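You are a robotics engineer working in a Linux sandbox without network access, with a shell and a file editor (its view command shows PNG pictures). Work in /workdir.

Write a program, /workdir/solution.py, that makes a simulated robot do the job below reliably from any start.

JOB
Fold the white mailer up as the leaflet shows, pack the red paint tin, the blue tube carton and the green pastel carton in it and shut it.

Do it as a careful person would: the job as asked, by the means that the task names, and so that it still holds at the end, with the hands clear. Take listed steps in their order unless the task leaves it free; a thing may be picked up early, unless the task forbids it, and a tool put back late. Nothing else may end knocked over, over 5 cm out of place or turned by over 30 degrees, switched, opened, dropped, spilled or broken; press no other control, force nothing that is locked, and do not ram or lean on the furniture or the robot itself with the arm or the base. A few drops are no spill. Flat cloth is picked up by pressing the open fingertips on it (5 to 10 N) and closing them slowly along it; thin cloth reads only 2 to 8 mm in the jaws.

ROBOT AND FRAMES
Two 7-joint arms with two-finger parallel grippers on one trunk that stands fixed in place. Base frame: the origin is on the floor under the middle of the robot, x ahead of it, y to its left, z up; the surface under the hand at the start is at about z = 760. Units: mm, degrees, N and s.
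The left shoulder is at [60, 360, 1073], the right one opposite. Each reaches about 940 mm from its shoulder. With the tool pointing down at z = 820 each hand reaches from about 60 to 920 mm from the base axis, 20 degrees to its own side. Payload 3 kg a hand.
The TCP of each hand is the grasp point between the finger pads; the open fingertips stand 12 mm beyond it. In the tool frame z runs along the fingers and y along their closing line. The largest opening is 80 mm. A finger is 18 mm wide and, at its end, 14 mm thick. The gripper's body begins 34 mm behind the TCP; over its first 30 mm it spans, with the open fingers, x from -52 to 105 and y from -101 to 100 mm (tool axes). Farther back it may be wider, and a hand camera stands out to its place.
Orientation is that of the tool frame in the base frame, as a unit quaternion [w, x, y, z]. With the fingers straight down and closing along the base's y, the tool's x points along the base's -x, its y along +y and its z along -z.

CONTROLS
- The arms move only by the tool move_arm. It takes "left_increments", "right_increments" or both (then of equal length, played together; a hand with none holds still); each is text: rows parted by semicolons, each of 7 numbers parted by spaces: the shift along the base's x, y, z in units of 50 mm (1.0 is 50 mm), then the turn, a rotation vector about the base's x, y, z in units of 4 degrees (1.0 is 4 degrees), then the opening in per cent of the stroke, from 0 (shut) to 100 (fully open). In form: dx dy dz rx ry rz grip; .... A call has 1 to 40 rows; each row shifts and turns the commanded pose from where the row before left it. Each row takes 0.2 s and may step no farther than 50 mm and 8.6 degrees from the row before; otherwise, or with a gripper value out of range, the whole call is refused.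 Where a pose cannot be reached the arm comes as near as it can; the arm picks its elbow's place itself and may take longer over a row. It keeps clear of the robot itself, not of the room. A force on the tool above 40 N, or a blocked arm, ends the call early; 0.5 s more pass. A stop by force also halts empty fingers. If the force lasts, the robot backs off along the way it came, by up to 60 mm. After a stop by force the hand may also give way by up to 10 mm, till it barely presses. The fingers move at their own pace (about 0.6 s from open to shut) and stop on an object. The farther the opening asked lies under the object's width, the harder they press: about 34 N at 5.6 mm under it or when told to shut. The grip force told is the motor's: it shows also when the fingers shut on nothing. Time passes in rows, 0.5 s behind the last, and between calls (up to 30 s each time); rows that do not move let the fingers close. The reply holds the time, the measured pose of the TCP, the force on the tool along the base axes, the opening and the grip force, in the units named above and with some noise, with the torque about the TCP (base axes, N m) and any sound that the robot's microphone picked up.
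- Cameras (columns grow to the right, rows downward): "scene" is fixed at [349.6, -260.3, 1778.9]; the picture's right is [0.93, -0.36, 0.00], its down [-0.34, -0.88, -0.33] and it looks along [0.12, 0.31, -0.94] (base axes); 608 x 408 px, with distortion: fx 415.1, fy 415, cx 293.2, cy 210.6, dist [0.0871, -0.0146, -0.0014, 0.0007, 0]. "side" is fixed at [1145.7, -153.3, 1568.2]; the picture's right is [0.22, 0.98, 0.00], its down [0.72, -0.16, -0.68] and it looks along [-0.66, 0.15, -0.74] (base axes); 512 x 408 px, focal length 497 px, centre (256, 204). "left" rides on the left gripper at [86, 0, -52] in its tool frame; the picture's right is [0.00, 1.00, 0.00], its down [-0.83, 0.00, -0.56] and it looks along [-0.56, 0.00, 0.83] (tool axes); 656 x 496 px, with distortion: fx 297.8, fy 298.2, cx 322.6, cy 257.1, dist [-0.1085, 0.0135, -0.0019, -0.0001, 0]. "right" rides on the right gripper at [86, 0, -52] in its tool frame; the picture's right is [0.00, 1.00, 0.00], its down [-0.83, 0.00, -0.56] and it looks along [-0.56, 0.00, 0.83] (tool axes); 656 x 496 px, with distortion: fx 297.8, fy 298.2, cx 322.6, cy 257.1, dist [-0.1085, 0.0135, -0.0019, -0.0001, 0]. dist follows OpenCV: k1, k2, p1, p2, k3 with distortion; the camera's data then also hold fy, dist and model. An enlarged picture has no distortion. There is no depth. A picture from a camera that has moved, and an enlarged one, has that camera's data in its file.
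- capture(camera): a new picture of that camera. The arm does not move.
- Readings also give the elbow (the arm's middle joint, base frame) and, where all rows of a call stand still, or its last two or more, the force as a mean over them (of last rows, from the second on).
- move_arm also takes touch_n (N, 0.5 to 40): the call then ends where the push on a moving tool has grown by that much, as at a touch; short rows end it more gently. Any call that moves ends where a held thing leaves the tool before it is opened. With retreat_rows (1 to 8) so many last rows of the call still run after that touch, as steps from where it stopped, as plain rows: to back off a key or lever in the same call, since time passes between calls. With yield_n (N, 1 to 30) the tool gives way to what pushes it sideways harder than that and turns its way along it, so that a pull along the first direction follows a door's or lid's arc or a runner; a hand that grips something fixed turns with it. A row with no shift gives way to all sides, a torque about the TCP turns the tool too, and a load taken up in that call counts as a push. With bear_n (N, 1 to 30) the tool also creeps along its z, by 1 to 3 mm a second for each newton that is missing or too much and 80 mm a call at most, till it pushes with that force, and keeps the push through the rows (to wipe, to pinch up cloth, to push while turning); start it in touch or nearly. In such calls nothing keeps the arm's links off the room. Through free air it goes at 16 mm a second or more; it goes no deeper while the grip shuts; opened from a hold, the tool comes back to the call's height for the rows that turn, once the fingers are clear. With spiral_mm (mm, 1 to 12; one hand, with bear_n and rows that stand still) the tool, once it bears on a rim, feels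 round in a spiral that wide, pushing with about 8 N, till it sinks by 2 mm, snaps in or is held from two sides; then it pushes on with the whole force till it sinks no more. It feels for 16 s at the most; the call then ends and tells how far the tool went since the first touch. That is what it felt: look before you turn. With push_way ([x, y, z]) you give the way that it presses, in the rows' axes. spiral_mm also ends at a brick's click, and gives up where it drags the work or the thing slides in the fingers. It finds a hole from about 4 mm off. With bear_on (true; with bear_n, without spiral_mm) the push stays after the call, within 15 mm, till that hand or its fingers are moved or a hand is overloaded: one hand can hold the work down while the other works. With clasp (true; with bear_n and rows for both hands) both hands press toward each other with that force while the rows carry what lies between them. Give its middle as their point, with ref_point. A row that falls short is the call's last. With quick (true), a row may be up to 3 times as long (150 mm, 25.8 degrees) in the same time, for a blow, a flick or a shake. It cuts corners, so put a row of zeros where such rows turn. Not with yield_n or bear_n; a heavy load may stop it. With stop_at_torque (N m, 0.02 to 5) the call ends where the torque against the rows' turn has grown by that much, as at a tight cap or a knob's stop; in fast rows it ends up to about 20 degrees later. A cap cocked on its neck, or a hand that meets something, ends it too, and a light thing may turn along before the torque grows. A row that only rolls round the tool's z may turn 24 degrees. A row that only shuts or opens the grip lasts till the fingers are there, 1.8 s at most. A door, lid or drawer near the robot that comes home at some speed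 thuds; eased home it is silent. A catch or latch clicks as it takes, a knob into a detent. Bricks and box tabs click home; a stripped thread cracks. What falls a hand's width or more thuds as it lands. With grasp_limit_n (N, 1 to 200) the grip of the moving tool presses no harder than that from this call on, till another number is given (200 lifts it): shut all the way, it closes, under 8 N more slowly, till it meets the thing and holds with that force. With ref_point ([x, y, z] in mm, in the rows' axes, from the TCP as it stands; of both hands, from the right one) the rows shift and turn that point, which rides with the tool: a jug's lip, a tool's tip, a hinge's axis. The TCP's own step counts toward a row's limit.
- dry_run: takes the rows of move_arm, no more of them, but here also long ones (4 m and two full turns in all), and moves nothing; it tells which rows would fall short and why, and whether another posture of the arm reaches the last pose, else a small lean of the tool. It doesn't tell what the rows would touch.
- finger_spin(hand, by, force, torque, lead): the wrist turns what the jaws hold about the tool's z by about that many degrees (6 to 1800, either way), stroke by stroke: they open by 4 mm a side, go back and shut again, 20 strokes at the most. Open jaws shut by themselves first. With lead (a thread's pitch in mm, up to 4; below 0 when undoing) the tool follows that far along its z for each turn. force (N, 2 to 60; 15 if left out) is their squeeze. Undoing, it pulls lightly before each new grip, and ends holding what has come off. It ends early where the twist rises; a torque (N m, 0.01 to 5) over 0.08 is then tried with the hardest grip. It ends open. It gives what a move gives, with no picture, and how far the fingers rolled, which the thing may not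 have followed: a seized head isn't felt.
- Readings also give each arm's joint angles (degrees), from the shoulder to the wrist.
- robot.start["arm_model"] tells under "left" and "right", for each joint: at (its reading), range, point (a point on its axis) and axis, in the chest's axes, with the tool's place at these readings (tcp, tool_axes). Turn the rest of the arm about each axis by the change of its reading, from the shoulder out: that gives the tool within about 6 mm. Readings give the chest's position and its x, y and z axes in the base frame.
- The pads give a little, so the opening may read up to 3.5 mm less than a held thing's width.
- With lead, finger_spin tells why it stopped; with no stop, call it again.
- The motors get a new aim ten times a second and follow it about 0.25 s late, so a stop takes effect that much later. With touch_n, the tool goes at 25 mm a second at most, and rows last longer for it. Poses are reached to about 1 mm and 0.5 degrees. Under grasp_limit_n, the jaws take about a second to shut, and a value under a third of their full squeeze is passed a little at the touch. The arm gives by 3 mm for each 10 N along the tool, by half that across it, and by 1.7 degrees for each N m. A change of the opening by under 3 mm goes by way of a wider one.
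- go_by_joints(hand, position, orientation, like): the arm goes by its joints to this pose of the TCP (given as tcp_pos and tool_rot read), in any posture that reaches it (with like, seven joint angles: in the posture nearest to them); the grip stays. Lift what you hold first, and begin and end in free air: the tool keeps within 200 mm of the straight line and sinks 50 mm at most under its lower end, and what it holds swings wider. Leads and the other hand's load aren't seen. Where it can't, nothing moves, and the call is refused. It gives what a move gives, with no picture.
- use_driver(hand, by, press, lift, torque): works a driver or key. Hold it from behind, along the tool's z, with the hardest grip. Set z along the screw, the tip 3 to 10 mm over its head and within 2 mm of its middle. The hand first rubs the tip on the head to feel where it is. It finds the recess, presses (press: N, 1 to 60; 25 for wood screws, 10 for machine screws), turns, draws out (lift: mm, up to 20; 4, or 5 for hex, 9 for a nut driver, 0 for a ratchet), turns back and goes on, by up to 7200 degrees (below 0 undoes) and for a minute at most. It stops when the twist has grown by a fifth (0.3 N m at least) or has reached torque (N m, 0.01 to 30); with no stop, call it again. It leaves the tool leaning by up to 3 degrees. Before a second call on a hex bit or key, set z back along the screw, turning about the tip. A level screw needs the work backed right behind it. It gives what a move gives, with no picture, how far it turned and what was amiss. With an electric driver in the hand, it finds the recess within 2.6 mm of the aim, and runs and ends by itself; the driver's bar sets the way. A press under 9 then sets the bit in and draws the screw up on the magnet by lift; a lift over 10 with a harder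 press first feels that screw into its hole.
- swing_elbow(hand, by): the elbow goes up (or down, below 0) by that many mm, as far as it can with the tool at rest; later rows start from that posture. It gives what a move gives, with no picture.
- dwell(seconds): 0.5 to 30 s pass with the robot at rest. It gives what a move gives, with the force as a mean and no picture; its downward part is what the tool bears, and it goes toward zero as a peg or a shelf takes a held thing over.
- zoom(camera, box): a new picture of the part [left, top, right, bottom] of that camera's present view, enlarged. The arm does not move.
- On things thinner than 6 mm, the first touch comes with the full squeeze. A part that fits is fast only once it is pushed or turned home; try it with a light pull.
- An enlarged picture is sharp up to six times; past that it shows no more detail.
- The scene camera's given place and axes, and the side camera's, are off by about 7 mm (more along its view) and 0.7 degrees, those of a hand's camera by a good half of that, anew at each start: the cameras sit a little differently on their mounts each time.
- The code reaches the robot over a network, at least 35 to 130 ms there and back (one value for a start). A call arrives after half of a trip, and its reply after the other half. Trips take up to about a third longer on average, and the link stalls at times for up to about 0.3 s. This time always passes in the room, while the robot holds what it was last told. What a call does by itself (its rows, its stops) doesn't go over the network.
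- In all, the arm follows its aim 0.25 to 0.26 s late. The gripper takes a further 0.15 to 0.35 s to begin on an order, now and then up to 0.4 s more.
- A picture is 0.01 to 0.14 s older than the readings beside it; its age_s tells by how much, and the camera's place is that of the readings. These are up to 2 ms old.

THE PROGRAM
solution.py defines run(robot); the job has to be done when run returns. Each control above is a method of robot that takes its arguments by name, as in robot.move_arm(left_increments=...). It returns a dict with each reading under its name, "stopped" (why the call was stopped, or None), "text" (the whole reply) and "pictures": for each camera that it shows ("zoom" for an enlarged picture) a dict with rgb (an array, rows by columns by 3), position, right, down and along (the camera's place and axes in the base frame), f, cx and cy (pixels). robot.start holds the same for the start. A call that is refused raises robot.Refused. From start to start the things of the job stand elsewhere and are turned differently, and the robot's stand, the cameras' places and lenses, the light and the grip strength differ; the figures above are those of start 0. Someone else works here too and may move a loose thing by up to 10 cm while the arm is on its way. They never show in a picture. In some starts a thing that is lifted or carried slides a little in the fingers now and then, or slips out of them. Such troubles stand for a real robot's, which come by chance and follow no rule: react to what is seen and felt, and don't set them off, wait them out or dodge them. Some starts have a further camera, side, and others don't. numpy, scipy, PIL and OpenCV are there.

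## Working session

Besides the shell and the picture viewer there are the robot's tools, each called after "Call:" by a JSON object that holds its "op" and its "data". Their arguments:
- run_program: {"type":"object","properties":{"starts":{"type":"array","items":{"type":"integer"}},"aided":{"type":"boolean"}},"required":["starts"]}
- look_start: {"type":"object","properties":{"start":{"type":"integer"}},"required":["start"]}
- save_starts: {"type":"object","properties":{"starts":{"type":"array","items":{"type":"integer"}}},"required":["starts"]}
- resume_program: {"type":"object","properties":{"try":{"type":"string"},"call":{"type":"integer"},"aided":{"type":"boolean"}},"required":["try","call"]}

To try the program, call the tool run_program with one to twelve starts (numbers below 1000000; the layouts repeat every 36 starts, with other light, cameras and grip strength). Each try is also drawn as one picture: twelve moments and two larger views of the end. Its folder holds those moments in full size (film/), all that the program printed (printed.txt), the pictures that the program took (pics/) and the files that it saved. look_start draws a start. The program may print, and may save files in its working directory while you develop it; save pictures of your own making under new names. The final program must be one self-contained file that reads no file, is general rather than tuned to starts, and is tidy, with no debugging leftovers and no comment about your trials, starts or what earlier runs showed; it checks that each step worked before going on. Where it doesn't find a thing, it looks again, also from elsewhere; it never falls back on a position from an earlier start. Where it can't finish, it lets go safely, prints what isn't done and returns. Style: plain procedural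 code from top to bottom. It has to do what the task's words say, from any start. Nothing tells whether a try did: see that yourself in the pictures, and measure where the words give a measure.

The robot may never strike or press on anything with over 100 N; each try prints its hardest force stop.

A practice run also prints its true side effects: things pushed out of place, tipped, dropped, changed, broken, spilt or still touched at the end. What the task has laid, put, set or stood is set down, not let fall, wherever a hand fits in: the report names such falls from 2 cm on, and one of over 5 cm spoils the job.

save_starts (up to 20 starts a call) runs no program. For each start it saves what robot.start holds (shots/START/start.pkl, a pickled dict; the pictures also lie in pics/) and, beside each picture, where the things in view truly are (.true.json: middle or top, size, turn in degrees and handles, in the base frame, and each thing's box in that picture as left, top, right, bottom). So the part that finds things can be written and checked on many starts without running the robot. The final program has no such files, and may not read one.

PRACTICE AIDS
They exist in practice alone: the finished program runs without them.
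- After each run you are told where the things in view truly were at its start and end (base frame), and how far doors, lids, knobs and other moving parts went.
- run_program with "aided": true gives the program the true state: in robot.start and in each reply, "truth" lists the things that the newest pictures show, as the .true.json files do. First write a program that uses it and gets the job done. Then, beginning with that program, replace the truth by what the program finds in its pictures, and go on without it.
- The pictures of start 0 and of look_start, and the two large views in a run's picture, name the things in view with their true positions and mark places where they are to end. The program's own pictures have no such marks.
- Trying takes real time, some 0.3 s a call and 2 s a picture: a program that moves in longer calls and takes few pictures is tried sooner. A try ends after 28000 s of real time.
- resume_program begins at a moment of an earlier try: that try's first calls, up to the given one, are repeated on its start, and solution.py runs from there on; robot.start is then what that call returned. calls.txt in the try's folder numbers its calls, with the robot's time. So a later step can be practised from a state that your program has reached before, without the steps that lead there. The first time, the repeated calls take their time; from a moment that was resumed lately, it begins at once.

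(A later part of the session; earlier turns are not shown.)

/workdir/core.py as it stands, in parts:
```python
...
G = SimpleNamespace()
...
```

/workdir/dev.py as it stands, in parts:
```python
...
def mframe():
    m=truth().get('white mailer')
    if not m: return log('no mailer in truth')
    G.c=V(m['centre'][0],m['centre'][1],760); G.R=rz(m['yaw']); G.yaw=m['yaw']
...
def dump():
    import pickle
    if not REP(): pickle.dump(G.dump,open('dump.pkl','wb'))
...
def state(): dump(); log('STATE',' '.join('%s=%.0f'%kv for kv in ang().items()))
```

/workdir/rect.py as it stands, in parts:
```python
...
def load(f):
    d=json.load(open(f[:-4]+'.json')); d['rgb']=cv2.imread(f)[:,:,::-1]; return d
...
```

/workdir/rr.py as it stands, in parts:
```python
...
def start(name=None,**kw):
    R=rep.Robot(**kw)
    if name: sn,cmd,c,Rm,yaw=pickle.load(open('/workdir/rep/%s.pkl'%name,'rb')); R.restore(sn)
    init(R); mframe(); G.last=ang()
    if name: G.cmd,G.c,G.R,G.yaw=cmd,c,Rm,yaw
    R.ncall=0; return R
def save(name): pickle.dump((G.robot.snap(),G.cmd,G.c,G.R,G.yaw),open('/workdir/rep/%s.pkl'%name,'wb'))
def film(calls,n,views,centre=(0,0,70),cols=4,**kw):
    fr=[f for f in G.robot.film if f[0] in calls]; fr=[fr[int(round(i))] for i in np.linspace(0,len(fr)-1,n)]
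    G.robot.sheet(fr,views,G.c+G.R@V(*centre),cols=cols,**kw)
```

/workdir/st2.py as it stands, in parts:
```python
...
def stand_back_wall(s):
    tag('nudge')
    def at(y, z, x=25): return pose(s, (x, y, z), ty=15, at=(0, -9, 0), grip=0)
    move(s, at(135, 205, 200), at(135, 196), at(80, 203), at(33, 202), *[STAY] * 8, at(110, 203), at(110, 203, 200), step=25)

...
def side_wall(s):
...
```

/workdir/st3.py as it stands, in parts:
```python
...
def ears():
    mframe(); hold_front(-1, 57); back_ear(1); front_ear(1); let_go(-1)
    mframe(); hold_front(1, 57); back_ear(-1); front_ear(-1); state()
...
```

```bash
cd /workdir; cat st1.py st2.py st3.py e8.py
```

```text
def press(s, f):
    """Bear down with this force until the hand next moves."""
    for n in (5, f, f, f):
        if not move(s, *[STAY] * 4, bear_n=n, push_way=[0, 0, -1], bear_on=True) and n == f and force(s)[2] > .7 * f: return True

def meet_edge(s, d, f):
    move(s, shift(s, (0, 0, -16)), step=4, touch_n=2)
    for k in range(5):
        before = where(s)
        move(s, *[shift(s, (0, 0, .3 * (k == 0)))] * 5, bear_n=f, push_way=way(s, d))
        if -force(s) @ way(s, d) > .55 * f and (where(s) - before) @ d < 1.5: return True

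def arc_up(s, d, length, a0, a1, give=0):
    a = np.linspace(a0, a1, 2 + int((a1 - a0) / 4))[1:]
    r = length - give * np.minimum(1, (a - a0) / 18)
    return [shift(s, V(*d) * u + V(0, 0, z)) for u, z in zip(length * cos(a0) - r * cos(a), r * sin(a) - length * sin(a0))]

def point(s, at):
    """where the commanded hand has the point at (as in pose, for spin 0)"""
    p, R, _ = G.cmd[s]
    return G.R.T @ (p + R @ np.diag([1., s, 1]) @ H0.T @ (V(*at) - (0, 0, 12)) - G.c) * (s, 1, 1)

def front_wall():
    tag('F')
    def at(y, z, lean, up=0): return pose(-1, (50, y, z), tx=lean, at=(0, 9, up), grip=0)
    both({1: [pose(1, (78, 25, 130), 90, grip=80), pose(1, (78, 25, 60), 180), pose(1, (78, 25, 8), 180)],
          -1: [at(-122, 70, 12), at(-122, 1, 12, 13)]})
    press(1, 22)
    d = V(0, 1, 0); push = dict(bear_n=7, push_way=way(-1, d))
    move(-1, *[STAY] * 7, **push)
    move(-1, *arc_up(-1, d, 58.5, 0, 40), step=4, **push)
    move(-1, *[at(*k) for k in ((-83, 42, 15), (-69, 44, 18), (-53, 43, 18), (-39, 36, 18), (-27, 30, 18), (-21, 25, 18))], *[STAY] * 18, step=9)
    move(-1, at(-33, 38, 18), at(-55, 47, 18), at(-80, 40, 18), at(-95, 45, 18), at(-95, 90, 10), step=20)

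def carry(s, centre, yaw):
    """Pinch the front wall and slide the mailer to this place."""
    tag('carry')
    def at(z, grip): return pose(s, (40, -59, z), 90, tx=6, grip=grip)
    move(s, at(100, 40), at(36, 40), at(36, 0), STAY)
    c, R = G.c, G.R; turn = wrap(yaw - G.yaw); n = 2 + int((np.linalg.norm(centre - c) + 4 * abs(turn)) / 18); path = []
    for k in np.linspace(0, 1, n + 1):
        G.c, G.R = c + (centre - c) * k, rz(turn * k) @ R
        path.append(at(37, 0))
    G.yaw = yaw
    move(s, *path, at(36, 0), at(36, 30), STAY, at(100, 30))

def hold_side(s):
    move(s, pose(s, (190, -8, 110), 90, ty=15, at=(9, 0, 0), grip=46), pose(s, (177, -8, 8), 90, ty=15, at=(9, 0, 0)))
    press(s, 20)

def back_wall():
    tag('B')
    def at(p, spin, lean, roll, side, up=0): return pose(1, p, spin, -lean, roll, at=rz(spin) @ (29.5 * side, -9, up), grip=30)
    mframe()
    hold_side(-1)
    move(1, at((-42, 278, 90), 5, 0, 0, -1), at((-42, 278, 8), 5, 0, 0, -1))
    d = V(0, -1, 0); push = dict(bear_n=4, push_way=way(1, d))
    meet_edge(1, d, 4)
    p = point(1, rz(5) @ (-29.5, -9, 0))
    move(1, at(p + (0, -1, 23), 5, 0, 20, -1), at(p + (0, -1.5, 25), 0, 18, 20, -1), at(p + (0, -1.5, 27), -2, 18, 20, -1), turn=3, **push)
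    x, y, z = point(1, rz(-2) @ (29.5, -9, 18))
    def rim(a, spin, lean, roll, up): return at((x, 54 + (y - 54) * cos(a), 1.5 + (y - 54) * sin(a)), spin, lean, roll, 1, up)
    move(1, rim(9, -2, 22, 14, 17), rim(13, -2, 25, 6, 16), rim(20, 0, 27, 0, 15), rim(28, 2, 28, 0, 15), rim(36, 2, 28, 0, 15), rim(45, 2, 25, 0, 15), rim(52, 2, 20, 0, 15), step=10, turn=4)
    arc = [pose(1, (x, 54 + r * cos(a), 1.5 + r * sin(a)), spin, b, min(18, a - 55), (14.5, -9, 0), 0) for a, r, b, spin in
           ((57, 204, -18, 0), (62, 202, -15, 0), (70, 201, -8, 0), (80, 200, 0, 0), (90, 200, 0, 5), (100, 198, -3, 10), (110, 195, -8, 15), (120, 190, -14, 20), (130, 182, -20, 20),
            (140, 165, -25, 20), (146, 130, -28, 20), (150, 85, -28, 20))]
    move(1, *arc, *[STAY] * 45, step=18)
    move(1, *arc[-2:1:-1], pose(1, (x, 160, 200), ty=15), pose(1, (120, 160, 240)), pose(1, (240, 120, 220)), step=30)
    home(1)

def walls():
    home(1); home(-1)
    front_wall()
    move(1, shift(1, (0, 0, 90))); home(1); home(-1)
    mframe(); carry(-1, V(G.edge + 87, -30, 760), -100 - (G.edge - 315) * .25)
    back_wall()
    move(-1, shift(-1, (10, 0, 100)))
    home(-1); mframe(); carry(-1, V(min(590, G.edge + 225), 0, 760), -90); home(-1)

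def spot(s, spin, at):
    """where the commanded hand has the point at (as in pose, for this spin)"""
    return point(s, rz(-spin) @ V(*at))
def hold_front(s, x=50, lean=28, y=-59):
    tag('hold')
    def at(z, grip, out=0, y=y): return pose(s, (x + out * sin(lean), y, z), 90, tx=(-54 - y), ty=lean, grip=grip)
    move(s, at(140, 30, 105, -70), at(85, 30, 50), at(38, 30), at(38, 0), STAY, at(38, 0, y=-54.5))
    press(s, 12)

def let_go(s):
    p, R, _ = G.cmd[s]
    move(s, (None, None, 30), STAY, (p - 35 * R[:, 2], None, None), (p - 70 * R[:, 2] + way(s, (0, -60, 0)), None, None), pose(s, (200, -110, 150), 90, grip=30))
    home(s)

def stand_back_wall(s):
    tag('nudge')
    def at(y, z, x=25): return pose(s, (x, y, z), ty=15, at=(0, -9, 0), grip=0)
    move(s, at(135, 205, 200), at(135, 196), at(80, 203), at(33, 202), *[STAY] * 8, at(110, 203), at(110, 203, 200), step=25)

def back_ear(s):
    tag('be')
    def at(a, r, spin, lean, out, grip, off=1.5):
        p = V(85, 57, 34) + r * V(cos(a), -sin(a), 0) + off * V(sin(a), cos(a), 0)
        return pose(s, p, spin, tx=lean * cos(spin), ty=lean * sin(spin) + out, at=rz(spin) @ V(grip / 2, 9, 0), grip=grip)
    first = at(0, 34, 90, 25, 0, 80, 16)
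    over = lambda d: (first[0] + way(s, d), first[1], 80)
    move(s, over((70, 0, 70)), over((30, 0, 5)), first)
    arc = [at(*k) for k in ((0, 34, 90, 25, 0, 80), (20, 34, 75, 25, 0, 80), (40, 33, 55, 25, 0, 66), (60, 32, 35, 22, 0, 52), (80, 31, 12, 16, 9, 40), (100, 30, 0, 14, 16, 36),
                            (120, 30, 0, 14, 17, 36), (140, 31, 0, 15, 17, 36), (162, 32, 0, 16, 17, 36))]
    move(s, *arc, *[STAY] * 8, step=8, turn=7)
    move(s, *arc[-2:4:-1], at(75, 33, 0, 14, 14, 50), step=14)
    move(s, shift(s, (10, -12, 60)), step=25)

def front_ear(s):
    tag('fe')
    def at(a, r=38, off=1.5):
        p = V(85, -57, 24) + r * V(cos(a), sin(a), 0) + off * V(sin(a), -cos(a), 0)
        return pose(s, p, ty=12, at=(-14.5, 9 if a <= 90 else -9, 0), grip=0)
    first = at(0, 32, 16)
    move(s, (first[0] + V(0, 0, 70), *first[1:]), first)
    arc = [at(0, 32), at(20, 36), at(40), at(60, 42), at(85, 44), at(100, 28), at(120, 34), at(140), at(152)]
    move(s, *arc, *[STAY] * 8, step=8)
    move(s, *arc[-2:4:-1], shift(s, (0, 0, 0))[:0] + at(70, 30), step=14)
    move(s, shift(s, (22, -10, 80)), step=25)
    home(s)

def side_wall(s):
    tag('side')
    def at(p, spin, lean, roll, side, up=0): return pose(s, p, 90 + spin, roll, lean, at=rz(spin) @ (-9, 29.5 * side, up), grip=30)
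    move(s, at((220, 22, 80), 5, 0, 0, 1), at((220, 22, 8), 5, 0, 0, 1))
    d = V(-1, 0, 0); push = dict(bear_n=4, push_way=way(s, d))
    meet_edge(s, d, 4)
    p = spot(s, 90, rz(5) @ (-9, 29.5, 0))
    move(s, at(p + (-1, 0, 20), 5, 0, 18, 1), at(p + (-2, 0, 23), 0, 16, 18, 1), at(p + (-2.5, 0, 25), -2, 16, 18, 1), turn=3, **push)
    x, y, z = spot(s, 90, rz(-2) @ (-9, -29.5, 17))
    def rim(a, lean, roll, up): return at((88 + (x - 88) * cos(a), y, 1.5 + (x - 88) * sin(a)), -2, lean, roll, -1, up)
    move(s, rim(13, 22, 14, 17), rim(16, 27, 9, 16), rim(21, 34, 4, 16), rim(29, 40, 0, 17), rim(40, 40, 0, 18), step=8, turn=4)
    def up(a, r, roll, lean): return pose(s, (88.2 + r * cos(a) + 1.5, y, 1.5 + r * sin(a)), 90, roll, lean, at=(-9, -14.5, 0), grip=0)
    def over(b, spin, grip, y=-10, roll=0, r=46):
        p = V(88.2 - r * sin(b), y, 60.6 + r * cos(b)) + 1.5 * V(cos(b), 0, sin(b))
        return pose(s, p, spin, roll, 10, at=(-(grip / 2 + 14.5) * cos(spin) - 9 * sin(spin), 0, 0), grip=grip)
    def die(grip, z, x=90.5): return pose(s, (x - grip / 2, -8, z), grip=grip)
    move(s, up(48, 106, 5, 36), up(58, 106, 10, 27), up(68, 107, 18, 19), up(80, 107, 18, 14), over(0, 90, 0, y + 14, 18), over(25, 90, 0, y + 14, 18), over(35, 45, 0, -14, 10), over(40, 0, 0), step=10)
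    move(s, over(45, 0, 48), over(65, 0, 48), die(48, 70), die(48, 50), die(48, 38), step=8)
    move(s, die(36, 30), STAY, die(24, 26), STAY, die(13, 24, 91), STAY, step=6)
    move(s, *[STAY] * 8, bear_n=22, push_way=[0, 0, -1])
    move(s, shift(s, (1.5, 0, 0), 0), *[STAY] * 8)
    move(s, (None, None, 30), STAY, shift(s, (0, 0, 70)), shift(s, (60, -50, 100)))
    home(s)

def wing(s):
    tag('wing')
    def at(x, y, z, grip=38): return pose(s, (x, y + grip / 2, z), 90, ty=68, at=(-9, 0, 0), grip=grip)
    arc = [at(110, 82, 105), at(110, 68, 105), at(109, 54, 105), at(103, 41, 106), at(92, 31, 108), at(78, 25, 111), at(62, 23, 114), at(47, 24, 116, 34), at(44, 32, 116, 24), at(44, 36, 116, 20)]
    move(s, pose(s, (220, 100, 150), 90, ty=35, grip=38), at(150, 85, 115), arc[0])
    move(s, *arc[1:], *[STAY] * 25, step=7)
    move(s, *arc[-2:4:-1], at(110, 25, 115), at(160, 25, 130), pose(s, (220, 25, 160), 90, ty=30), step=20)
    home(s)

def tuck_flap(s):
    tag('flap')
    def at(back, fold, grip=0, r=30):
        p = V(25, 54, 60.5) + 104.5 * V(0, sin(back), cos(back)) + r * V(0, sin(back - fold), cos(back - fold))
        return pose(s, p + V(max(0, r - 30) * .4, 0, 0), 90, fold - back, 20, grip=grip)
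    move(s, pose(s, (170, 50, 270), 90, ty=20, grip=40), at(-2, 0, 40, 75), at(-2, 0, 40), at(-2, 0), STAY)
    arc = [at(*k) for k in ((10, 15), (22, 35), (35, 55), (48, 78), (58, 98), (64, 110))]
    move(s, *arc, *[STAY] * 10, at(55, 98), at(43, 80), at(32, 62), step=10, turn=5)
    move(s, at(32, 62, 30), STAY, at(32, 62, 30, 75), pose(s, (170, 50, 260), 90, ty=20))
    home(s)
ITEMS = {'red paint tin': (110, 44, 18), 'blue tube carton': (82, 42, 17), 'green pastel carton': (52, 40, 17)}
def find_item(name):
    t = truth().get(name)
    if t: G.items[name] = (V(*t['centre'][:2], 760), t['yaw'])
    return G.items[name]
def above(p, yaw, z, grip=None): return V(p[0], p[1], 772 + z), rz(yaw) @ DOWN, grip
def half_turn(a): return (a + 90) % 180 - 90
def pick(s, name, tips):
    for k in range(2):
        p, yaw = find_item(name); yaw = half_turn(yaw - 20 * s) + 20 * s
        move(s, above(p, yaw, 130, 80))
    move(s, above(p, yaw, tips), step=25)
    move(s, (None, None, 0), STAY, STAY)
    return not move(s, above(p, yaw, 35), step=25)
def park(name, spot):
    s = -1 if spot[1] > 0 else 1; tag('park')
    while not pick(s, name, 5) or move(s, above(spot, 0, 35), above(spot, 0, 6), step=25): pass
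    move(s, (None, None, 70), STAY, above(spot, 0, 130))
    G.items[name] = (spot, 0)
def clear_room():
    mid = G.c + G.R @ V(0, 55, 0)
    def free(p, reach): return abs(p[1]) > 365 + reach and np.linalg.norm(p - mid) > 250 + reach and abs(p[1] - mid[1]) > 240 + reach
    for name in sorted(ITEMS, key=lambda n: -abs(G.items[n][0][1])):
        p, yaw = G.items[name]; length, wide, _ = ITEMS[name]
        if free(p, (length * abs(sin(yaw)) + wide * abs(cos(yaw))) / 2): continue
        spots = [V(G.edge + x, np.sign(p[1] - mid[1]) * y, 760) for x in range(80, 240, 30) for y in range(400, 620, 20)]
        spots = [q for q in spots if free(q, 25) and all(np.linalg.norm(q - G.items[n][0]) > 115 for n in ITEMS if n != name)]
        park(name, min(spots, key=lambda q: np.linalg.norm(q - p) + abs(q[1])))
def ears():
    mframe(); hold_front(-1, 57); back_ear(1); front_ear(1); let_go(-1)
    mframe(); hold_front(1, 57); back_ear(-1); front_ear(-1); state()
def sides():
    mframe(); stand_back_wall(-1); side_wall(-1); state(); let_go(1)
    mframe(); hold_front(-1, y=-55); side_wall(1); state(); let_go(-1)
def lid():
    mframe(); hold_front(1, 10, 13, -54.5); wing(-1); let_go(1)
    mframe(); hold_front(-1, 10, 13, -54.5); wing(1); state(); tuck_flap(1); let_go(-1); state()
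EDGE={1:315,3:415,12:372,13:465,27:424,0:365,8:465,20:365}
def begin(robot):
    init(robot); k=which(robot); G.edge=EDGE[k%36]; G.items={}
    for n in ITEMS:
        if n in truth(): find_item(n)
        else: G.items[n]=LAY[k%36][n]
    mframe(); G.quiet=True; home(1); home(-1); clear_room(); home(1); home(-1); drag(G.edge,0); mframe(); walls(); state(); body()
def run(robot):
    begin(robot); G.quiet=False; tag('lidback'); s=1
    def at(a): return pose(s,(20,54+140*sin(a)-1.5*cos(a),60+140*cos(a)+1.5*sin(a)),ty=15,at=(-14.5,9,0),grip=0)
    move(s,pose(s,(200,0,230),ty=15,grip=0),at(-15))
    for a in (10,30,50,70,85): 
        if move(s,at(a),step=10,touch_n=6): break
    move(s,at(60),at(30),at(0),at(-15)); state(); cap('scene'); cap('right'); cap('left')
```

```bash
cd /workdir; cat rep/rep.py; cat rr.py t1.py wr lg chk.py; nproc; free -g
```

```text
"""Home-made stand-in for the robot + mailer (dev only), built from measured geometry."""
import mujoco, numpy as np, cv2, pickle, copy
from scipy.spatial.transform import Rotation as Rot
from scipy.spatial import ConvexHull
from arm import Arm, gap
def rect(x0,x1,y0,y1): return [(x0,y0),(x1,y0),(x1,y1),(x0,y1)]
def mir(ps,sx=1,sy=1): return [[(x*sx,y*sy) for x,y in p] for p in ps]
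EAR=[[(85,59),(100,57.5),(130.5,57.3),(134.3,61),(134.3,94.5),(109.5,109),(85,110.5)]]
WING=[[(77,115.5),(85,116.5),(102,126),(115,141),(127,160),(127,193),(77,210.5)]]
TUCK=[[(-72.8,217.5),(72.8,217.5),(72.8,248.5),(69.9,259.5),(61.8,267.6),(50.8,270.5),(-50.8,270.5),(-61.8,267.6),(-69.9,259.5),(-72.8,248.5)]]
FS=[rect(83.7,88.2,-54,54),rect(79.3,83.7,-17,17),rect(79.3,83.7,39.5,54),rect(79.3,83.7,-54,-39.5)]
# name: parent, pivot, axis, crease length, polys
P={'floor':(None,(0,0),None,0,[rect(-79.3,79.3,-54,54)]+FS+mir(FS,-1)),
 'front wall':('floor',(0,-54),(-1,0,0),170,[rect(-85,-10,-112.5,-54),rect(10,85,-112.5,-54),rect(-10,10,-103,-54)]),
 'back wall':('floor',(0,54),(1,0,0),170,[rect(-85,85,54,113)]),
 'lid':('back wall',(0,113),(1,0,0),155,[rect(-77,77,113,217.5)]),
 'tuck flap':('lid',(0,217.5),(1,0,0),146,TUCK)}
for s,n in((1,'right'),(-1,'left')):
    ax=(0,-s,0)
    P[n+' front ear']=('front wall',(85*s,-84),ax,53,mir(EAR,s,-1))
    P[n+' back ear']=('back wall',(85*s,84),ax,53,mir(EAR,s))
    P[n+' lid wing']=('lid',(77*s,163),ax,95,mir(WING,s))
    P[n+' outer wall']=('floor',(88.2*s,0),ax,108,mir([rect(88.2,147.3,-55.3,55.3)],s))
    P[n+' wall top']=(n+' outer wall',(147.3*s,0),ax,102,mir([rect(147.3,154.2,-51,51)],s))
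    P[n+' inner wall']=(n+' wall top',(154.2*s,0),ax,96,mir([rect(154.2,210.3,-48,48)],s))
ITEMS={'red paint tin':((110,44,18),.09,'.8 .1 .1 1'),'blue tube carton':((82,42,17),.04,'.1 .2 .8 1'),'green pastel carton':((52,40,17),.025,'.1 .6 .2 1')}
def f(v): return ' '.join('%.6f'%x for x in np.ravel(v))
def build(mu_f=.48,mu_c=.45,mu_t=.3,rev=-120,edge=471,mat=0):
    meshes=[]
    def mesh(v):
        meshes.append('<mesh name="m%d" vertex="%s"/>'%(len(meshes),f(np.array(v)/1e3))); return 'm%d'%(len(meshes)-1)
    def box(name,lo,hi,extra=''):
        lo,hi=np.minimum(lo,hi),np.maximum(lo,hi)
        return '<geom name="%s" type="box" pos="%s" size="%s" %s/>'%(name,f((lo+hi)/2e3),f((hi-lo)/2e3),extra)
    CARD='density="170" friction="%f .005 .0001" rgba=".95 .95 .9 1"'%mu_c
    def panel(n):
        par,pv,ax,ln,polys=P[n]; o=np.array(pv,float)
        if par is None: s='<body name="floor" pos="0 0 .7615"><joint type="free" armature="1e-4"/>'
        else: s='<body name="%s" pos="%s 0"><joint name="%s" axis="%s" range="%f 180" armature="3e-5" damping=".003" frictionloss="%f" stiffness="1" solreflimit=".004 1" solimplimit=".99 .999 .001"/>'%(n,f((o-P[par][1])/1e3),n,f(ax),rev,ln*5e-5)
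        for i,p in enumerate(polys):
            p=np.array(p,float)-o
            if len(p)==4: s+=box('%s#%d'%(n,i),[*p.min(0),-1.5],[*p.max(0),1.5],CARD)
            else: s+='<geom name="%s#%d" type="mesh" mesh="%s" %s/>'%(n,i,mesh([(*q,z) for q in p for z in(-1.5,1.5)]),CARD)
        if 'inner' in n:
            sg=np.sign(pv[0])
            for k in(1,-1):
                s+='<body name="%s tab%d"><joint name="%s tab%d" type="slide" axis="%d 0 0" range="-.003 0" stiffness="1500" springref=".0005" damping="3" armature=".01"/>'%(n,k,n,k,sg)
                s+=box('%s tab%d#0'%(n,k),[52*sg,18.5*k,-1.4],[58.8*sg,38*k,1.4],CARD)+'</body>'
        return s+''.join(panel(c) for c in P if P[c][0]==n)+'</body>'
    def hand(h):
        e='priority="2" friction="%f .005 .0001" rgba="%s" mass="%f"'
        s='<body name="%s" gravcomp="1"><freejoint/><inertial pos="0 0 0" mass="2" diaginertia=".01 .01 .01"/>'%h
        s+=box(h+':body',[-20,-100,-110],[20,100,-34],e%(.5,'.7 .75 .8 1',0))+box(h+':block',[-52,-17,-80],[-20,17,-44],e%(.5,'.2 .2 .2 1',0))
        s+=box(h+':palm',[-9,-45,-36],[9,45,-29.5],e%(.5,'.2 .2 .2 1',0))+box(h+':cam',[80,-13,-80],[112,13,-48],e%(.5,'.2 .2 .2 1',0))
        s+='<geom name="%s:bar" type="capsule" fromto=".02 0 -.094 .095 0 -.072" size=".007" %s/>'%(h,e%(.5,'.2 .2 .2 1',0))
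        s+='<geom name="%s:wrist" type="mesh" mesh="%s" %s/>'%(h,mesh([(46*np.cos(a),46*np.sin(a),z) for a in np.arange(12)*np.pi/6 for z in(-105,-285)]),e%(.5,'.7 .75 .8 1',0))
        for k,nm in((1,'P'),(-1,'N')):
            s+='<body name="%s%s" gravcomp="1"><joint name="%s%s" type="slide" axis="0 %d 0" range="0 .04" solreflimit=".004 1" solimplimit=".99 .999 .001" damping="60" armature=".3"/><inertial pos="0 0 0" mass=".02" diaginertia="1e-5 1e-5 1e-5"/>'%(h,nm,h,nm,k)
            s+=box('%s:pad%s'%(h,nm),[-9,.3*k,-5],[9,14.5*k,12],e%(mu_f,'.35 .3 .3 1',0))+box('%s:padf%s'%(h,nm),[-8,0,-5],[8,3*k,11],e%(.9,'.35 .3 .3 1',0))
            s+='<geom name="%s:fin%s" type="mesh" mesh="%s" %s/>'%(h,nm,mesh([(x*w,y*k,z) for x in(1,-1) for w,y,z in((9,.5,-5),(9,14.5,-5),(10,26,-21),(10.5,26,-34),(10.5,2,-34))]),e%(.5,'.45 .45 .45 1',0))
            s+='</body>'
        return s+'</body>'
    body=panel('floor')+hand('left')+hand('right')
    for n,(sz,m,c) in ITEMS.items():
        body+='<body name="%s"><freejoint/><geom name="%s#0" type="box" size="%s" mass="%f" friction=".4 .005 .0001" rgba="%s"/></body>'%(n,n,f(np.array(sz)/2e3),m,c)
    tb=box('table',[edge,-700,730],[edge+800,700,760],'priority="1" friction="%f .005 .0001" rgba=".8 .7 .5 1"'%mu_t)
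    if mat: tb+=box('mat',[edge+295,-450,750],[edge+700,450,762],'priority="1" friction="%f .005 .0001" rgba=".3 .5 .3 1"'%mu_t)
    eq=''.join('<joint joint1="%sP" joint2="%sN" solref=".004 1"/>'%(h,h) for h in('left','right'))
    act=''.join('<position joint="%s%s" kp="12000" forcerange="-34 34"/>'%(h,k) for h in('left','right') for k in 'PN')
    ex=''.join('<exclude body1="%sP" body2="%sN"/>'%(h,h) for h in('left','right'))
    return mujoco.MjModel.from_xml_string('''<mujoco><option timestep=".002" integrator="implicitfast" cone="elliptic" impratio="10" noslip_iterations="3" iterations="40" tolerance="1e-7"/>
    <default><geom solref=".004 1" solimp=".99 .999 .0005"/></default><asset>%s</asset><worldbody>
    %s%s</worldbody><contact>%s</contact><equality>%s</equality><actuator>%s</actuator></mujoco>'''%(''.join(meshes),tb,body,ex,eq,act))
def short(n): return ''.join(w[0] for w in n.split()) if ' ' in n else n
class Refused(Exception): pass
HN=('left','right')
class Robot:
    Refused=Refused
    def __init__(s,c=(560,0),yaw=-90,items=((560,380,0),(560,-330,0),(560,-420,0)),**kw):
        s.m=m=build(**kw); s.d=d=mujoco.MjData(m)
        s.J=[n for n in P if n!='floor']; s.jid=np.array([m.joint(n).id for n in s.J]); s.qa=m.jnt_qposadr[s.jid]
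        s.ln=np.array([P[n][3] for n in s.J],float); s.mx=np.zeros(len(s.J)); s.rest=np.zeros(len(s.J))
        def put(b,p,q):
            a=m.jnt_qposadr[m.body(b).jntadr[0]]; d.qpos[a:a+7]=[*(np.array(p)/1e3),*q]
        yq=lambda a:[np.cos(np.radians(a)/2),0,0,np.sin(np.radians(a)/2)]
        put('floor',(*c,761.5+2*kw.get('mat',0)),yq(yaw))
        for n,it in zip(ITEMS,items): put(n,(it[0],it[1],760+ITEMS[n][0][2]/2),yq(it[2]))
        s.H={}; s.path={h:[] for h in HN}; s.A={h:Arm(h) for h in HN}
        for i,(h,p) in enumerate((('left',(537,256,1081)),('right',(551,-193,1064)))):
            put(h,p,(0,0,1,0)); b=m.body(h)
            for k in 'PN': d.qpos[m.joint(h+k).qposadr]=.04
            s.H[h]=dict(b=b.id,qa=m.jnt_qposadr[b.jntadr[0]],va=b.dofadr[0],p=np.array(p)/1e3,q=np.array([0,0,1.,0]),ap=np.array(p)/1e3,aq=np.array([0,0,1.,0]),g=100.,ag=100.,F=np.zeros(3),T=np.zeros(3),bear=None,i=i,lim=34.)
        s.gn=[m.geom(i).name for i in range(m.ngeom)]
        s.film=[]; s.touch={}; s.ncall=0; s.crease(); mujoco.mj_forward(m,d); s.start=s.reply(None)
    def snap(s): return copy.deepcopy((s.d.qpos.copy(),s.d.time,s.H,s.mx,s.rest,s.ncall))
    def restore(s,st):
        q,s.d.time,s.H,s.mx,s.rest,s.ncall=copy.deepcopy(st); s.d.qpos[:]=q; s.d.qvel[:]=0; s.crease(); mujoco.mj_forward(s.m,s.d); s.start=s.reply(None)
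    def crease(s):
        q=np.degrees(s.d.qpos[s.qa]); mx=np.maximum(s.mx,q)
        R=lambda a:np.sign(a)*np.interp(np.abs(a),[0,14,22,50,96,114,128,139,144,180],[0,0,4.5,21,53,65,74,81,85,110])
        mx=np.maximum(mx,-q); s.mx=mx; a=np.maximum(mx,14); el=a-R(a); k=np.interp(a,[14,35,90,180],[1.38,1.35,.85,.8])/el*s.ln
        g=np.sign(q)*(np.abs(q)>.9*np.minimum(mx,180)); s.rest+=g*np.maximum(g*(R(q)-s.rest),0)*.006
        s.rest=np.clip(s.rest,q-el*1.15,q+el*.9)
        for sd in('left','right'):
            i=[s.J.index(sd+n) for n in(' outer wall',' wall top',' inner wall')]
            if s.mx[i[0]]>900 or abs(q[i[0]]-90)<6 and q[i[1]]>72 and abs(q[i].sum()-270)<3: s.mx[i]=999; k[i]=300; s.rest[i]=90
        s.m.jnt_stiffness[s.jid]=k*1e-3*57.3; s.m.qpos_spring[s.qa]=np.radians(s.rest)
    def tick(s):
        """20 ms"""
        m,d=s.m,s.d; s.crease(); e=np.zeros(3); qi=np.zeros(4); qe=np.zeros(4); Hs=list(s.H.values())
        for H in Hs:
            if H['bear']:
                n,w=H['bear']; w=d.xmat[H['b']].reshape(3,3)[:,2] if w is None else w
                H['p']=H['p']+w*(12 if -H['F']@w<.15 else np.clip(1.5*(n+H['F']@w),-10,8))*1e-3*.02
            H['ag']+=np.clip(H['g']-H['ag'],-3.3,3.3) 
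            d.ctrl[2*H['i']:2*H['i']+2]=H['ag']*.0004-(.004 if H['ag']<.5 else 0)
            m.actuator_forcerange[2*H['i']:2*H['i']+2]=(-H['lim'],34)
        for k in range(5):
            for H in Hs:
                H['ap']+=(H['p']-H['ap'])*.033; mujoco.mju_subQuat(e,H['q'],H['aq']); mujoco.mju_quatIntegrate(H['aq'],e,.033)
                a,v=H['qa'],H['va']; R=d.xmat[H['b']].reshape(3,3); z=R[:,2]; dp=H['ap']-d.qpos[a:a+3]
                Fs=6700*dp-3400*z*(z@dp); mujoco.mju_subQuat(e,H['aq'],d.qpos[a+3:a+7])
                d.qfrc_applied[v:v+3]=Fs-150*d.qvel[v:v+3]; d.qfrc_applied[v+3:v+6]=33.8*e-.8*d.qvel[v+3:v+6]
                H['F']=H['F']*.9+.1*d.qfrc_constraint[v:v+3]; H['T']=H['T']*.9+.1*(R@d.qfrc_constraint[v+3:v+6])
            mujoco.mj_step(m,d,2)
    def contacts(s):
        o={}; fo=np.zeros(6)
        for i in range(s.d.ncon):
            c=s.d.contact[i]; a,b=s.gn[c.geom1],s.gn[c.geom2]
            if ':' not in a: a,b=b,a
            if ':' not in a: continue
            mujoco.mj_contactForce(s.m,s.d,i,fo); k=a[0]+a[a.index(':'):]+'>'+short(b.split('#')[0]); o[k]=o.get(k,0)+fo[0]
        return o
    def note(s):
        for k,v in s.contacts().items(): s.touch[k]=max(s.touch.get(k,0),v)
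    def frame(s):
        s.film.append((s.ncall,s.d.time,s.d.qpos.copy()))
        for h,H in s.H.items():
            A=s.A[h]; A.q=H.get('j',A.at); e=A.ik(s.d.xpos[H['b']]*1e3,s.d.xmat[H['b']].reshape(3,3)); H['j']=A.q.copy(); s.path[h].append((len(s.film),s.ncall,s.d.xpos[H['b']]*1e3,s.d.xmat[H['b']].reshape(3,3).copy()))
            def warn(k,v): s.touch[k]=max(s.touch.get(k,0),v)
            if e>1: warn(h[0]+':miss>x',e)
            m=np.minimum(A.q-A.rng[:,0],A.rng[:,1]-A.q); m[3]=min(A.q[3]-21,174-A.q[3])
            if m.min()<12: warn(h[0]+':lim>j%d'%(m.argmin()+1),12-m.min())
            if A.q[5]<12: warn(h[0]+':low>j6',12-A.q[5])
        d,n=gap(s.A['left'],s.A['right'])
        if d<45: s.touch['w:near>'+n]=max(s.touch.get('w:near>'+n,0),45-d)
    def wait(s,t):
        for k in range(int(t/.02)):
            s.tick()
            if k%3==0: s.note()
        s.frame()
    def go_by_joints(s,hand,position,orientation,like):
        s.ncall+=1; H=s.H[hand]; H['bear']=None; p0=H['p'].copy(); q0=H['q'].copy(); e=np.zeros(3); mujoco.mju_subQuat(e,np.array(orientation,float),q0)
        for t in np.linspace(0,1,100):
            H['p']=p0+(np.array(position)/1e3-p0)*t; q=q0.copy(); mujoco.mju_quatIntegrate(q,e,t); H['q']=q; s.tick(); s.note()
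        for k in range(20): s.tick()
        H['j']=np.array(like,float); s.wait(.1); return s.reply(None)
    def dwell(s,seconds): s.ncall+=1; s.wait(seconds); return s.reply(None)
    def move_arm(s,left_increments=None,right_increments=None,touch_n=None,bear_n=None,push_way=None,bear_on=False,grasp_limit_n=None,quick=False):
        s.ncall+=1
        rows={h:np.array([[float(x) for x in r.split()] for r in t.split(';')]) for h,t in zip(HN,(left_increments,right_increments)) if t}
        n=len(next(iter(rows.values()))); stopped=None
        for h,r in rows.items():
            if n>40 or len(r)!=n or np.linalg.norm(r[:,:3],axis=1).max()>1.001 or np.linalg.norm(r[:,3:6],axis=1).max()>(6 if np.abs(r[:,3:5]).max()<1e-3 else 2.151): raise Refused('rows')
            H=s.H[h]; H['bear']=(bear_n,None if push_way is None else np.array(push_way)/np.linalg.norm(push_way)) if bear_n else None
            if grasp_limit_n: H['lim']=min(34,grasp_limit_n)
        F0={h:s.H[h]['F'].copy() for h in rows}
        for i in range(n):
            k=10
            if touch_n: k=max(10,int(max(np.linalg.norm(r[i,:3]) for r in rows.values())*100))
            if all(np.abs(r[i,:6]).max()==0 for r in rows.values()): k=max(k,int(max(abs(r[i,6]-s.H[h]['ag']) for h,r in rows.items())/3.3)+(10 if any(r[i,6]!=s.H[h]['g'] for h,r in rows.items()) else 0))
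            for j in range(k):
                for h,r in rows.items():
                    H=s.H[h]; H['p']=H['p']+r[i,:3]*.05/k; H['g']=r[i,6]
                    q=np.zeros(4); rv=np.radians(r[i,3:6]*4/k); a=np.linalg.norm(rv)
                    if a>0: mujoco.mju_axisAngle2Quat(q,rv/a,a); o=np.zeros(4); mujoco.mju_mulQuat(o,q,H['q']); H['q']=o
                s.tick()
                if j%3==0: s.note()
                for h in rows:
                    if np.linalg.norm(s.H[h]['F'])>40: stopped='force'
                    elif touch_n and np.linalg.norm(s.H[h]['F']-F0[h])>touch_n: stopped='touch'
                if stopped: break
            s.frame()
            if stopped:
                for h in rows:
                    H=s.H[h]; a=H['qa']; H['p']=s.d.qpos[a:a+3].copy(); H['q']=s.d.qpos[a+3:a+7].copy(); H['bear']=None
                break
        s.wait(.5)
        if not bear_on:
            for h in rows: s.H[h]['bear']=None
        return s.reply(stopped)
    def reply(s,stopped):
        m,d=s.m,s.d; r=dict(stopped=stopped,text='',t=d.time,pictures={}); T=[]
        for h,H in s.H.items():
            a=H['qa']; r[h+'_tcp_pos']=list(d.qpos[a:a+3]*1e3); r[h+'_tool_rot']=list(d.qpos[a+3:a+7]); r[h+'_wrist_force']=list(H['F']); r[h+'_torque']=list(H['T']); r[h+'_joint angles']=list(H.get('j',s.A[h].at))
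            r[h+'_gripper_width']=float(sum(d.qpos[m.joint(h+k).qposadr[0]] for k in 'PN')*1e3); r[h+'_finger_force']=float(abs(d.actuator_force[2*H['i']]))
        for b,n in [('floor','white mailer')]+[(n,n) for n in ITEMS]:
            R=d.body(b).xmat.reshape(3,3); T.append(dict(name=n,centre=list(d.body(b).xpos*1e3),yaw=np.degrees(np.arctan2(R[1,0],R[0,0])),tilt=np.degrees(np.arccos(min(1,R[2,2])))))
        for n,q in zip(s.J,np.degrees(d.qpos[s.qa])): T.append(dict(name='white mailer '+n,now=q))
        r['truth']=T; return r
    # ---- drawing
    def faces(s):
        if hasattr(s,'FC'): return s.FC
        m=s.m; s.FC=[]
            t=m.geom_type[g]; z=m.geom_size[g]
            if t==0: continue
            if t==7: k=m.geom_dataid[g]; v=m.mesh_vert[m.mesh_vertadr[k]:][:m.mesh_vertnum[k]].astype(float)
            else:
                if t==3: z=np.array([z[0],z[0],z[1]])
                v=np.array([(a,b,c) for a in(-1,1) for b in(-1,1) for c in(-1,1)])*z
            hull=ConvexHull(v); fs=[]
            for e in hull.equations:
                if any(np.abs(e[:3]-x[0]).max()<2e-3 and abs(e[3]-x[2])<1e-5 for x in fs): continue
                q=v[np.abs(v@e[:3]+e[3])<2e-5]; c=q.mean(0); u=q[0]-c; w=np.cross(e[:3],u); fs.append((e[:3],q[np.argsort(np.arctan2((q-c)@w,(q-c)@u))],e[3]))
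            s.FC.append((g,fs))
        return s.FC
    def draw(s,qpos,az,el,centre,scale=1.,size=(400,330),hide=()):
        """az=0 looks along base +x (as the robot does); centre in base mm; scale px/mm"""
        m=s.m; d=s.__dict__.setdefault('d2',mujoco.MjData(m)); d.qpos[:]=qpos; mujoco.mj_kinematics(m,d)
        a,e=np.radians(az),np.radians(el); fw=np.array([np.cos(a)*np.cos(e),np.sin(a)*np.cos(e),-np.sin(e)]); rt=np.array([np.sin(a),-np.cos(a),0]); C=np.stack([rt,np.cross(fw,rt),fw])
        w,h=size; im=np.full((h,w,3),(190,170,150),np.uint8); Z=np.full((h,w),1e9,np.float32); li=np.array([.35,.5,.8])
        pass
        for g,fs in s.faces():
            if any(x in s.gn[g] for x in hide): continue
            R=d.geom_xmat[g].reshape(3,3); p=d.geom_xpos[g]; col=m.geom_rgba[g,2::-1]*255
            if s.gn[g].startswith('left:'): col=col*(1,.9,.7)
            for n,q,_ in fs:
                nw=R@n; nc=C@nw
                if nc[2]>-1e-3: continue
                u=((q@R.T+p)*1e3-centre)@C.T*scale+(w/2,h/2,0)
                x0,y0=np.maximum(np.floor(u[:,:2].min(0)).astype(int)-1,0); x1,y1=np.minimum(np.ceil(u[:,:2].max(0)).astype(int)+2,(w,h))
                if x1<=x0 or y1<=y0: continue
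                mk=np.zeros((y1-y0,x1-x0),np.uint8); pts=np.round((u[:,:2]-(x0,y0))*16).astype(np.int32)
                cv2.fillConvexPoly(mk,pts,1,8,4); cv2.polylines(mk,[pts],True,2,1,8,4)
                z=np.clip(u[0,2]-(nc[0]*(np.arange(x0,x1)-u[0,0])[None]+nc[1]*(np.arange(y0,y1)-u[0,1])[:,None])/nc[2],u[:,2].min(),u[:,2].max())-(mk==2)*.5
                ok=(mk>0)&(z<Z[y0:y1,x0:x1]); Z[y0:y1,x0:x1][ok]=z[ok]; c=col*(.72+.28*(nw@li))
                im[y0:y1,x0:x1][ok]=c; im[y0:y1,x0:x1][ok&(mk==2)]=c*.5
        return im
    def sheet(s,frames,views,centre,cols=4,out='/workdir/v/o.png',**kw):
        ims=[]
        for n,t,q in frames:
            for v in views:
                im=s.draw(q,*v,np.array(centre,float),**kw); cv2.putText(im,'#%d %.1f'%(n,t),(3,14),0,.5,(0,0,160),1); im[:,-1]=0; im[-1]=0; ims.append(im)
        ims+=[ims[0]*0]*(-len(ims)%cols)
        cv2.imwrite(out,np.vstack([np.hstack(ims[i:i+cols]) for i in range(0,len(ims),cols)]))
if __name__=='__main__':
    import time
    r=Robot(); t=time.time(); r.dwell(2); print(time.time()-t,r.m.body_subtreemass[1],r.d.ncon)
    r.move_arm(left_increments=';'.join(['0 -.4 -.6 0 0 0 50']*8)); print(r.reply(None)['left_tcp_pos'],time.time()-t)
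    r.sheet(r.film[-1:],[(0,35),(90,0),(0,89.9)],(600,0,850),cols=3,scale=.8); print(time.time()-t)
"""run stages on the replica:  from rr import * ; start(snapshot or None) ; ... ; save(name) ; film(...)"""
import sys,pickle,os; sys.path.insert(0,'/workdir/rep')
import rep
for _f in ['core.py','dev.py']+sorted(f for f in os.listdir('/workdir') if f.startswith('st') and f.endswith('.py')): exec(compile(open('/workdir/'+_f).read(),_f,'exec'))
def start(name=None,**kw):
    R=rep.Robot(**kw)
    if name: sn,cmd,c,Rm,yaw=pickle.load(open('/workdir/rep/%s.pkl'%name,'rb')); R.restore(sn)
    init(R); mframe(); G.last=ang()
    if name: G.cmd,G.c,G.R,G.yaw=cmd,c,Rm,yaw
    R.ncall=0; return R
def save(name): pickle.dump((G.robot.snap(),G.cmd,G.c,G.R,G.yaw),open('/workdir/rep/%s.pkl'%name,'wb'))
def film(calls,n,views,centre=(0,0,70),cols=4,**kw):
    fr=[f for f in G.robot.film if f[0] in calls]; fr=[fr[int(round(i))] for i in np.linspace(0,len(fr)-1,n)]
    G.robot.sheet(fr,views,G.c+G.R@V(*centre),cols=cols,**kw)
from rr import *
E_=int(sys.argv[1]); KW=dict(edge=E_,mat=1,mu_f=.6,mu_t=.35)
R=start(c=(E_+150,66),yaw=-82,items=((E_+100,480,0),(E_+100,-430,0),(E_+100,-520,0)),**KW); G.edge=E_; home(1); home(-1); drag(E_,0); mframe(); walls(); state(); save('B%d'%E_)
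ears(); sides(); save('S%d'%E_); lid(); save('L%d'%E_)
#!/bin/bash
# summarise replica log: states, stops, warnings
awk '/^STATE/{print substr($0,1,200)} /^#/{t=($3~/^\(/)?t:$3; for(i=1;i<=NF;i++) if($i~/^[wlr]:[a-zA-Z]*>/){split($i,a,":"); k=a[1]":"a[2]; if((k~/near/&&a[3]<28)||(k~/low>j6/&&a[3]<12)||(k~/pad|fin|palm/&&a[3]<40)) continue; if(!(t k in m)){o[++n]=t k; nm[t k]=$1 t" "k}; if(a[3]>m[t k]+0) m[t k]=a[3]} if(/STOP/&&!/STOP touch/) print $1,t,"STOP"} END{for(i=1;i<=n;i++) printf "%s:%s; ",nm[o[i]],m[o[i]]; print ""}' "$@"
#!/bin/bash
# lg [n]  : STATE / STOP / notes of the n newest runs
for d in $(ls -d /workdir/runs/* | sort | tail -${1:-1}); do echo "== ${d##*/}"; cat $(find $d -name log.txt) | awk '!/^#/||(/STOP|reach|[Ss]ound|click/&&!/STOP touch/)' | sed 's/(the readings.*//; s/; the commanded.*//; s/the force on the tool passed its limit at//' | cut -c1-${2:-170} | head -${3:-14}; cat $d/printed.txt | tail -5; done
# run solution.py on the replica, to catch crashes:  chk.py start_no x y yaw
import sys,runpy; sys.path.insert(0,'rep'); import rep
a=[float(x) for x in sys.argv[1:]]
g=runpy.run_path('solution.py'); g['run'].__globals__['which']=lambda r:int(a[0])
g['run'](rep.Robot(c=a[1:3],yaw=a[3],edge=365,mat=1,items=((560,480,0),(560,-430,0),(560,-520,0))))
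2
               total        used        free      shared  buff/cache   available
Mem:               3           0           3           0           0           3
Swap:              0           0           0
```

View /workdir/start0/pics/000_scene.png

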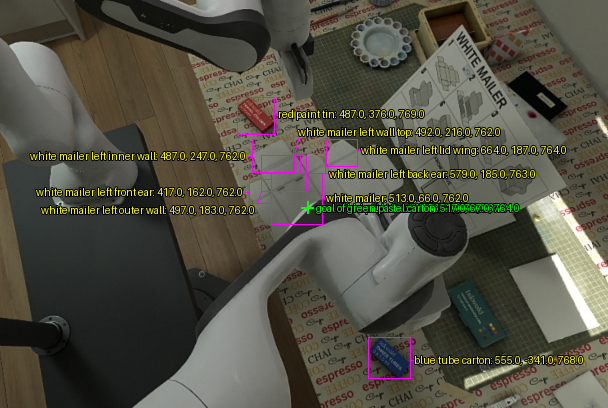

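```bash
cd /workdir; cat > t2.py <<'E'
from rr import *
E_=int(sys.argv[1]); KW=dict(edge=E_,mat=1,mu_f=.6,mu_t=.35)
R=start('B%d'%E_,**KW); G.edge=E_; G.quiet=True
ears(); save('E%d'%E_); G.quiet=False; R.film=[]; n0=G.n
mframe(); stand_back_wall(-1); side_wall(-1); state()
pickle.dump((R.film,G.c,G.R),open('v/film.pkl','wb'))
E
time python3 t2.py 365 | cut -c1-220
```

```text
STATE bw=87 fw=90 lbe=90 lfe=92 liw=-0 llw=-0 low=0 lwt=-0 lid=0 rbe=90 rfe=92 riw=-0 rlw=-0 row=0 rwt=-0 tf=0
#27 t188 nudge (0 0 0)0/0 | bw=88 fw=90 lbe=90 lfe=92 rbe=90 rfe=92 | l(199.7 119.0 202.5) F(0.0 0.0 0.0) l:body>llw:1 r:finP>rfe:12 w:near>w6-hb:27 r:block>rlw:1 w:near>blk-hb:1 l:finN>lfe:7 r:body>rlw:5 w:near>hb-w6:27
#28 t191 side (0 0 0)0/0 |  | l(231.5 -6.6 8.0) F(0.0 0.0 0.0)
#29 t192  (0 0 0)0/0 |  | l(231.5 -6.6 0.0) F(0.0 0.0 0.1) STOP touch
#30 t194  (0 0 0)0/0 |  | l(222.3 -6.5 0.3) F(3.9 0.9 -0.0)
#31 t195  (0 0 0)0/0 |  | l(222.3 -6.5 0.3) F(4.0 0.9 -0.0)
#32 t198  (0 0 0)0/0 | liw=5 low=7 lwt=5 | l(215.9 -6.6 14.1) F(4.0 1.3 0.2)
#33 t201  (1 1 0)-1/0 | liw=9 low=31 lwt=10 | l(177.5 -11.0 59.3) F(2.0 -0.1 -0.4) l:padP>liw:15 l:finN>liwt:7 l:lim>j2:0
#34 t207  (1 1 0)-1/0 | lfe=90 liw=15 low=90 lwt=24 | l(74.5 -10.3 95.0) F(2.8 -2.0 2.2) l:finN>liwt:2 w:near>hb-blk:1
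#35 t210  (0 0 0)0/0 | liw=13 lwt=105 | l(66.5 -8.0 39.0) F(0.1 -0.0 2.9) w:near>hb-blk:23 w:near>hb-w6:31
#36 t213  (0 0 0)0/0 | liw=68 | l(83.2 -8.0 26.9) F(-8.2 -0.2 9.6) w14.3 l:padfP>low:29 l:padfN>liw:13 w:near>hb-w6:28
#37 t215  (0 0 0)0/0 | liw=70 | l(83.5 -8.0 20.5) F(-6.8 0.3 21.9) l:padfN>liw:13 w:near>hb-w6:19 l:palm>lwt:14
#38 t217  (-1 2 0)0/0 | lbe=110 lfe=104 liw=92 low=86 lwt=92 | l(83.6 -8.8 20.7) F(-16.0 -5.2 21.5) w20.3 l:padfP>low:42 l:palm>lwt:48 l:padfN>lfe:53 l:finP>low:27 w:near>hb-w6:22
#39 t218  (10 0 3)0/2 | bw=71 lbe=128 lfe=136 low=90 rbe=87 rfe=84 | l(83.5 -9.6 41.8) F(-0.0 0.0 -0.0) STOP  l:padfN>lfe:45 l:padfP>low:16894 l:finP>low:1262 l:palm>lwt:34 w:near>hb-w6:25 r:finP>fw:2884 r:finP>rfe:1157 
#40 t219  (-4 -2 8)4/5 | bw=74 fw=88 lfe=133 low=84 row=5 | l(97.3 -16.4 57.2) F(-30.7 -2.9 -6.2) w32.6 STOP  l:padN>liw:24 l:padfN>liw:28 w:near>hb-w6:14 w:near>hb-blk:14
#41 t222  (-167 -110 135)-45/6 | bw=67 fw=94 lbe=139 lfe=165 liw=22 low=87 lwt=82 rfe=62 rlw=-27 row=-6 | l(249.9 -48.2 187.7) F(0.0 -0.0 -0.5) l:padN>liw:12585 l:padfN>liw:8971 l:padN>low:32047 l:padfN>low:18621 l:finN>
STATE bw=67 fw=94 lbe=139 lfe=165 liw=22 llw=-0 low=87 lwt=82 lid=0 rbe=87 rfe=62 riw=0 rlw=-27 row=-6 rwt=0 tf=-0
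real	0m20.038s
user	0m19.798s
sys	0m0.104s
```

```bash
cd /workdir; cat > fv.py <<'E'
# fv.py E calls n "views" centre scale : draw the saved film
from rr import *
E_=int(sys.argv[1]); R=start(edge=E_,mat=1); R.film,G.c,G.R=pickle.load(open('v/film.pkl','rb'))
film(eval(sys.argv[2]),int(sys.argv[3]),eval(sys.argv[4]),eval(sys.argv[5]),**eval('dict(%s)'%sys.argv[6]))
E
python3 fv.py 365 "[36,37,38]" 6 "[(0,0),(90,60)]" "(-60,0,45)" "scale=2.2,hide=('front wall','body','wrist','cam','bar','block','right:')"
```

```text
(no output)
```

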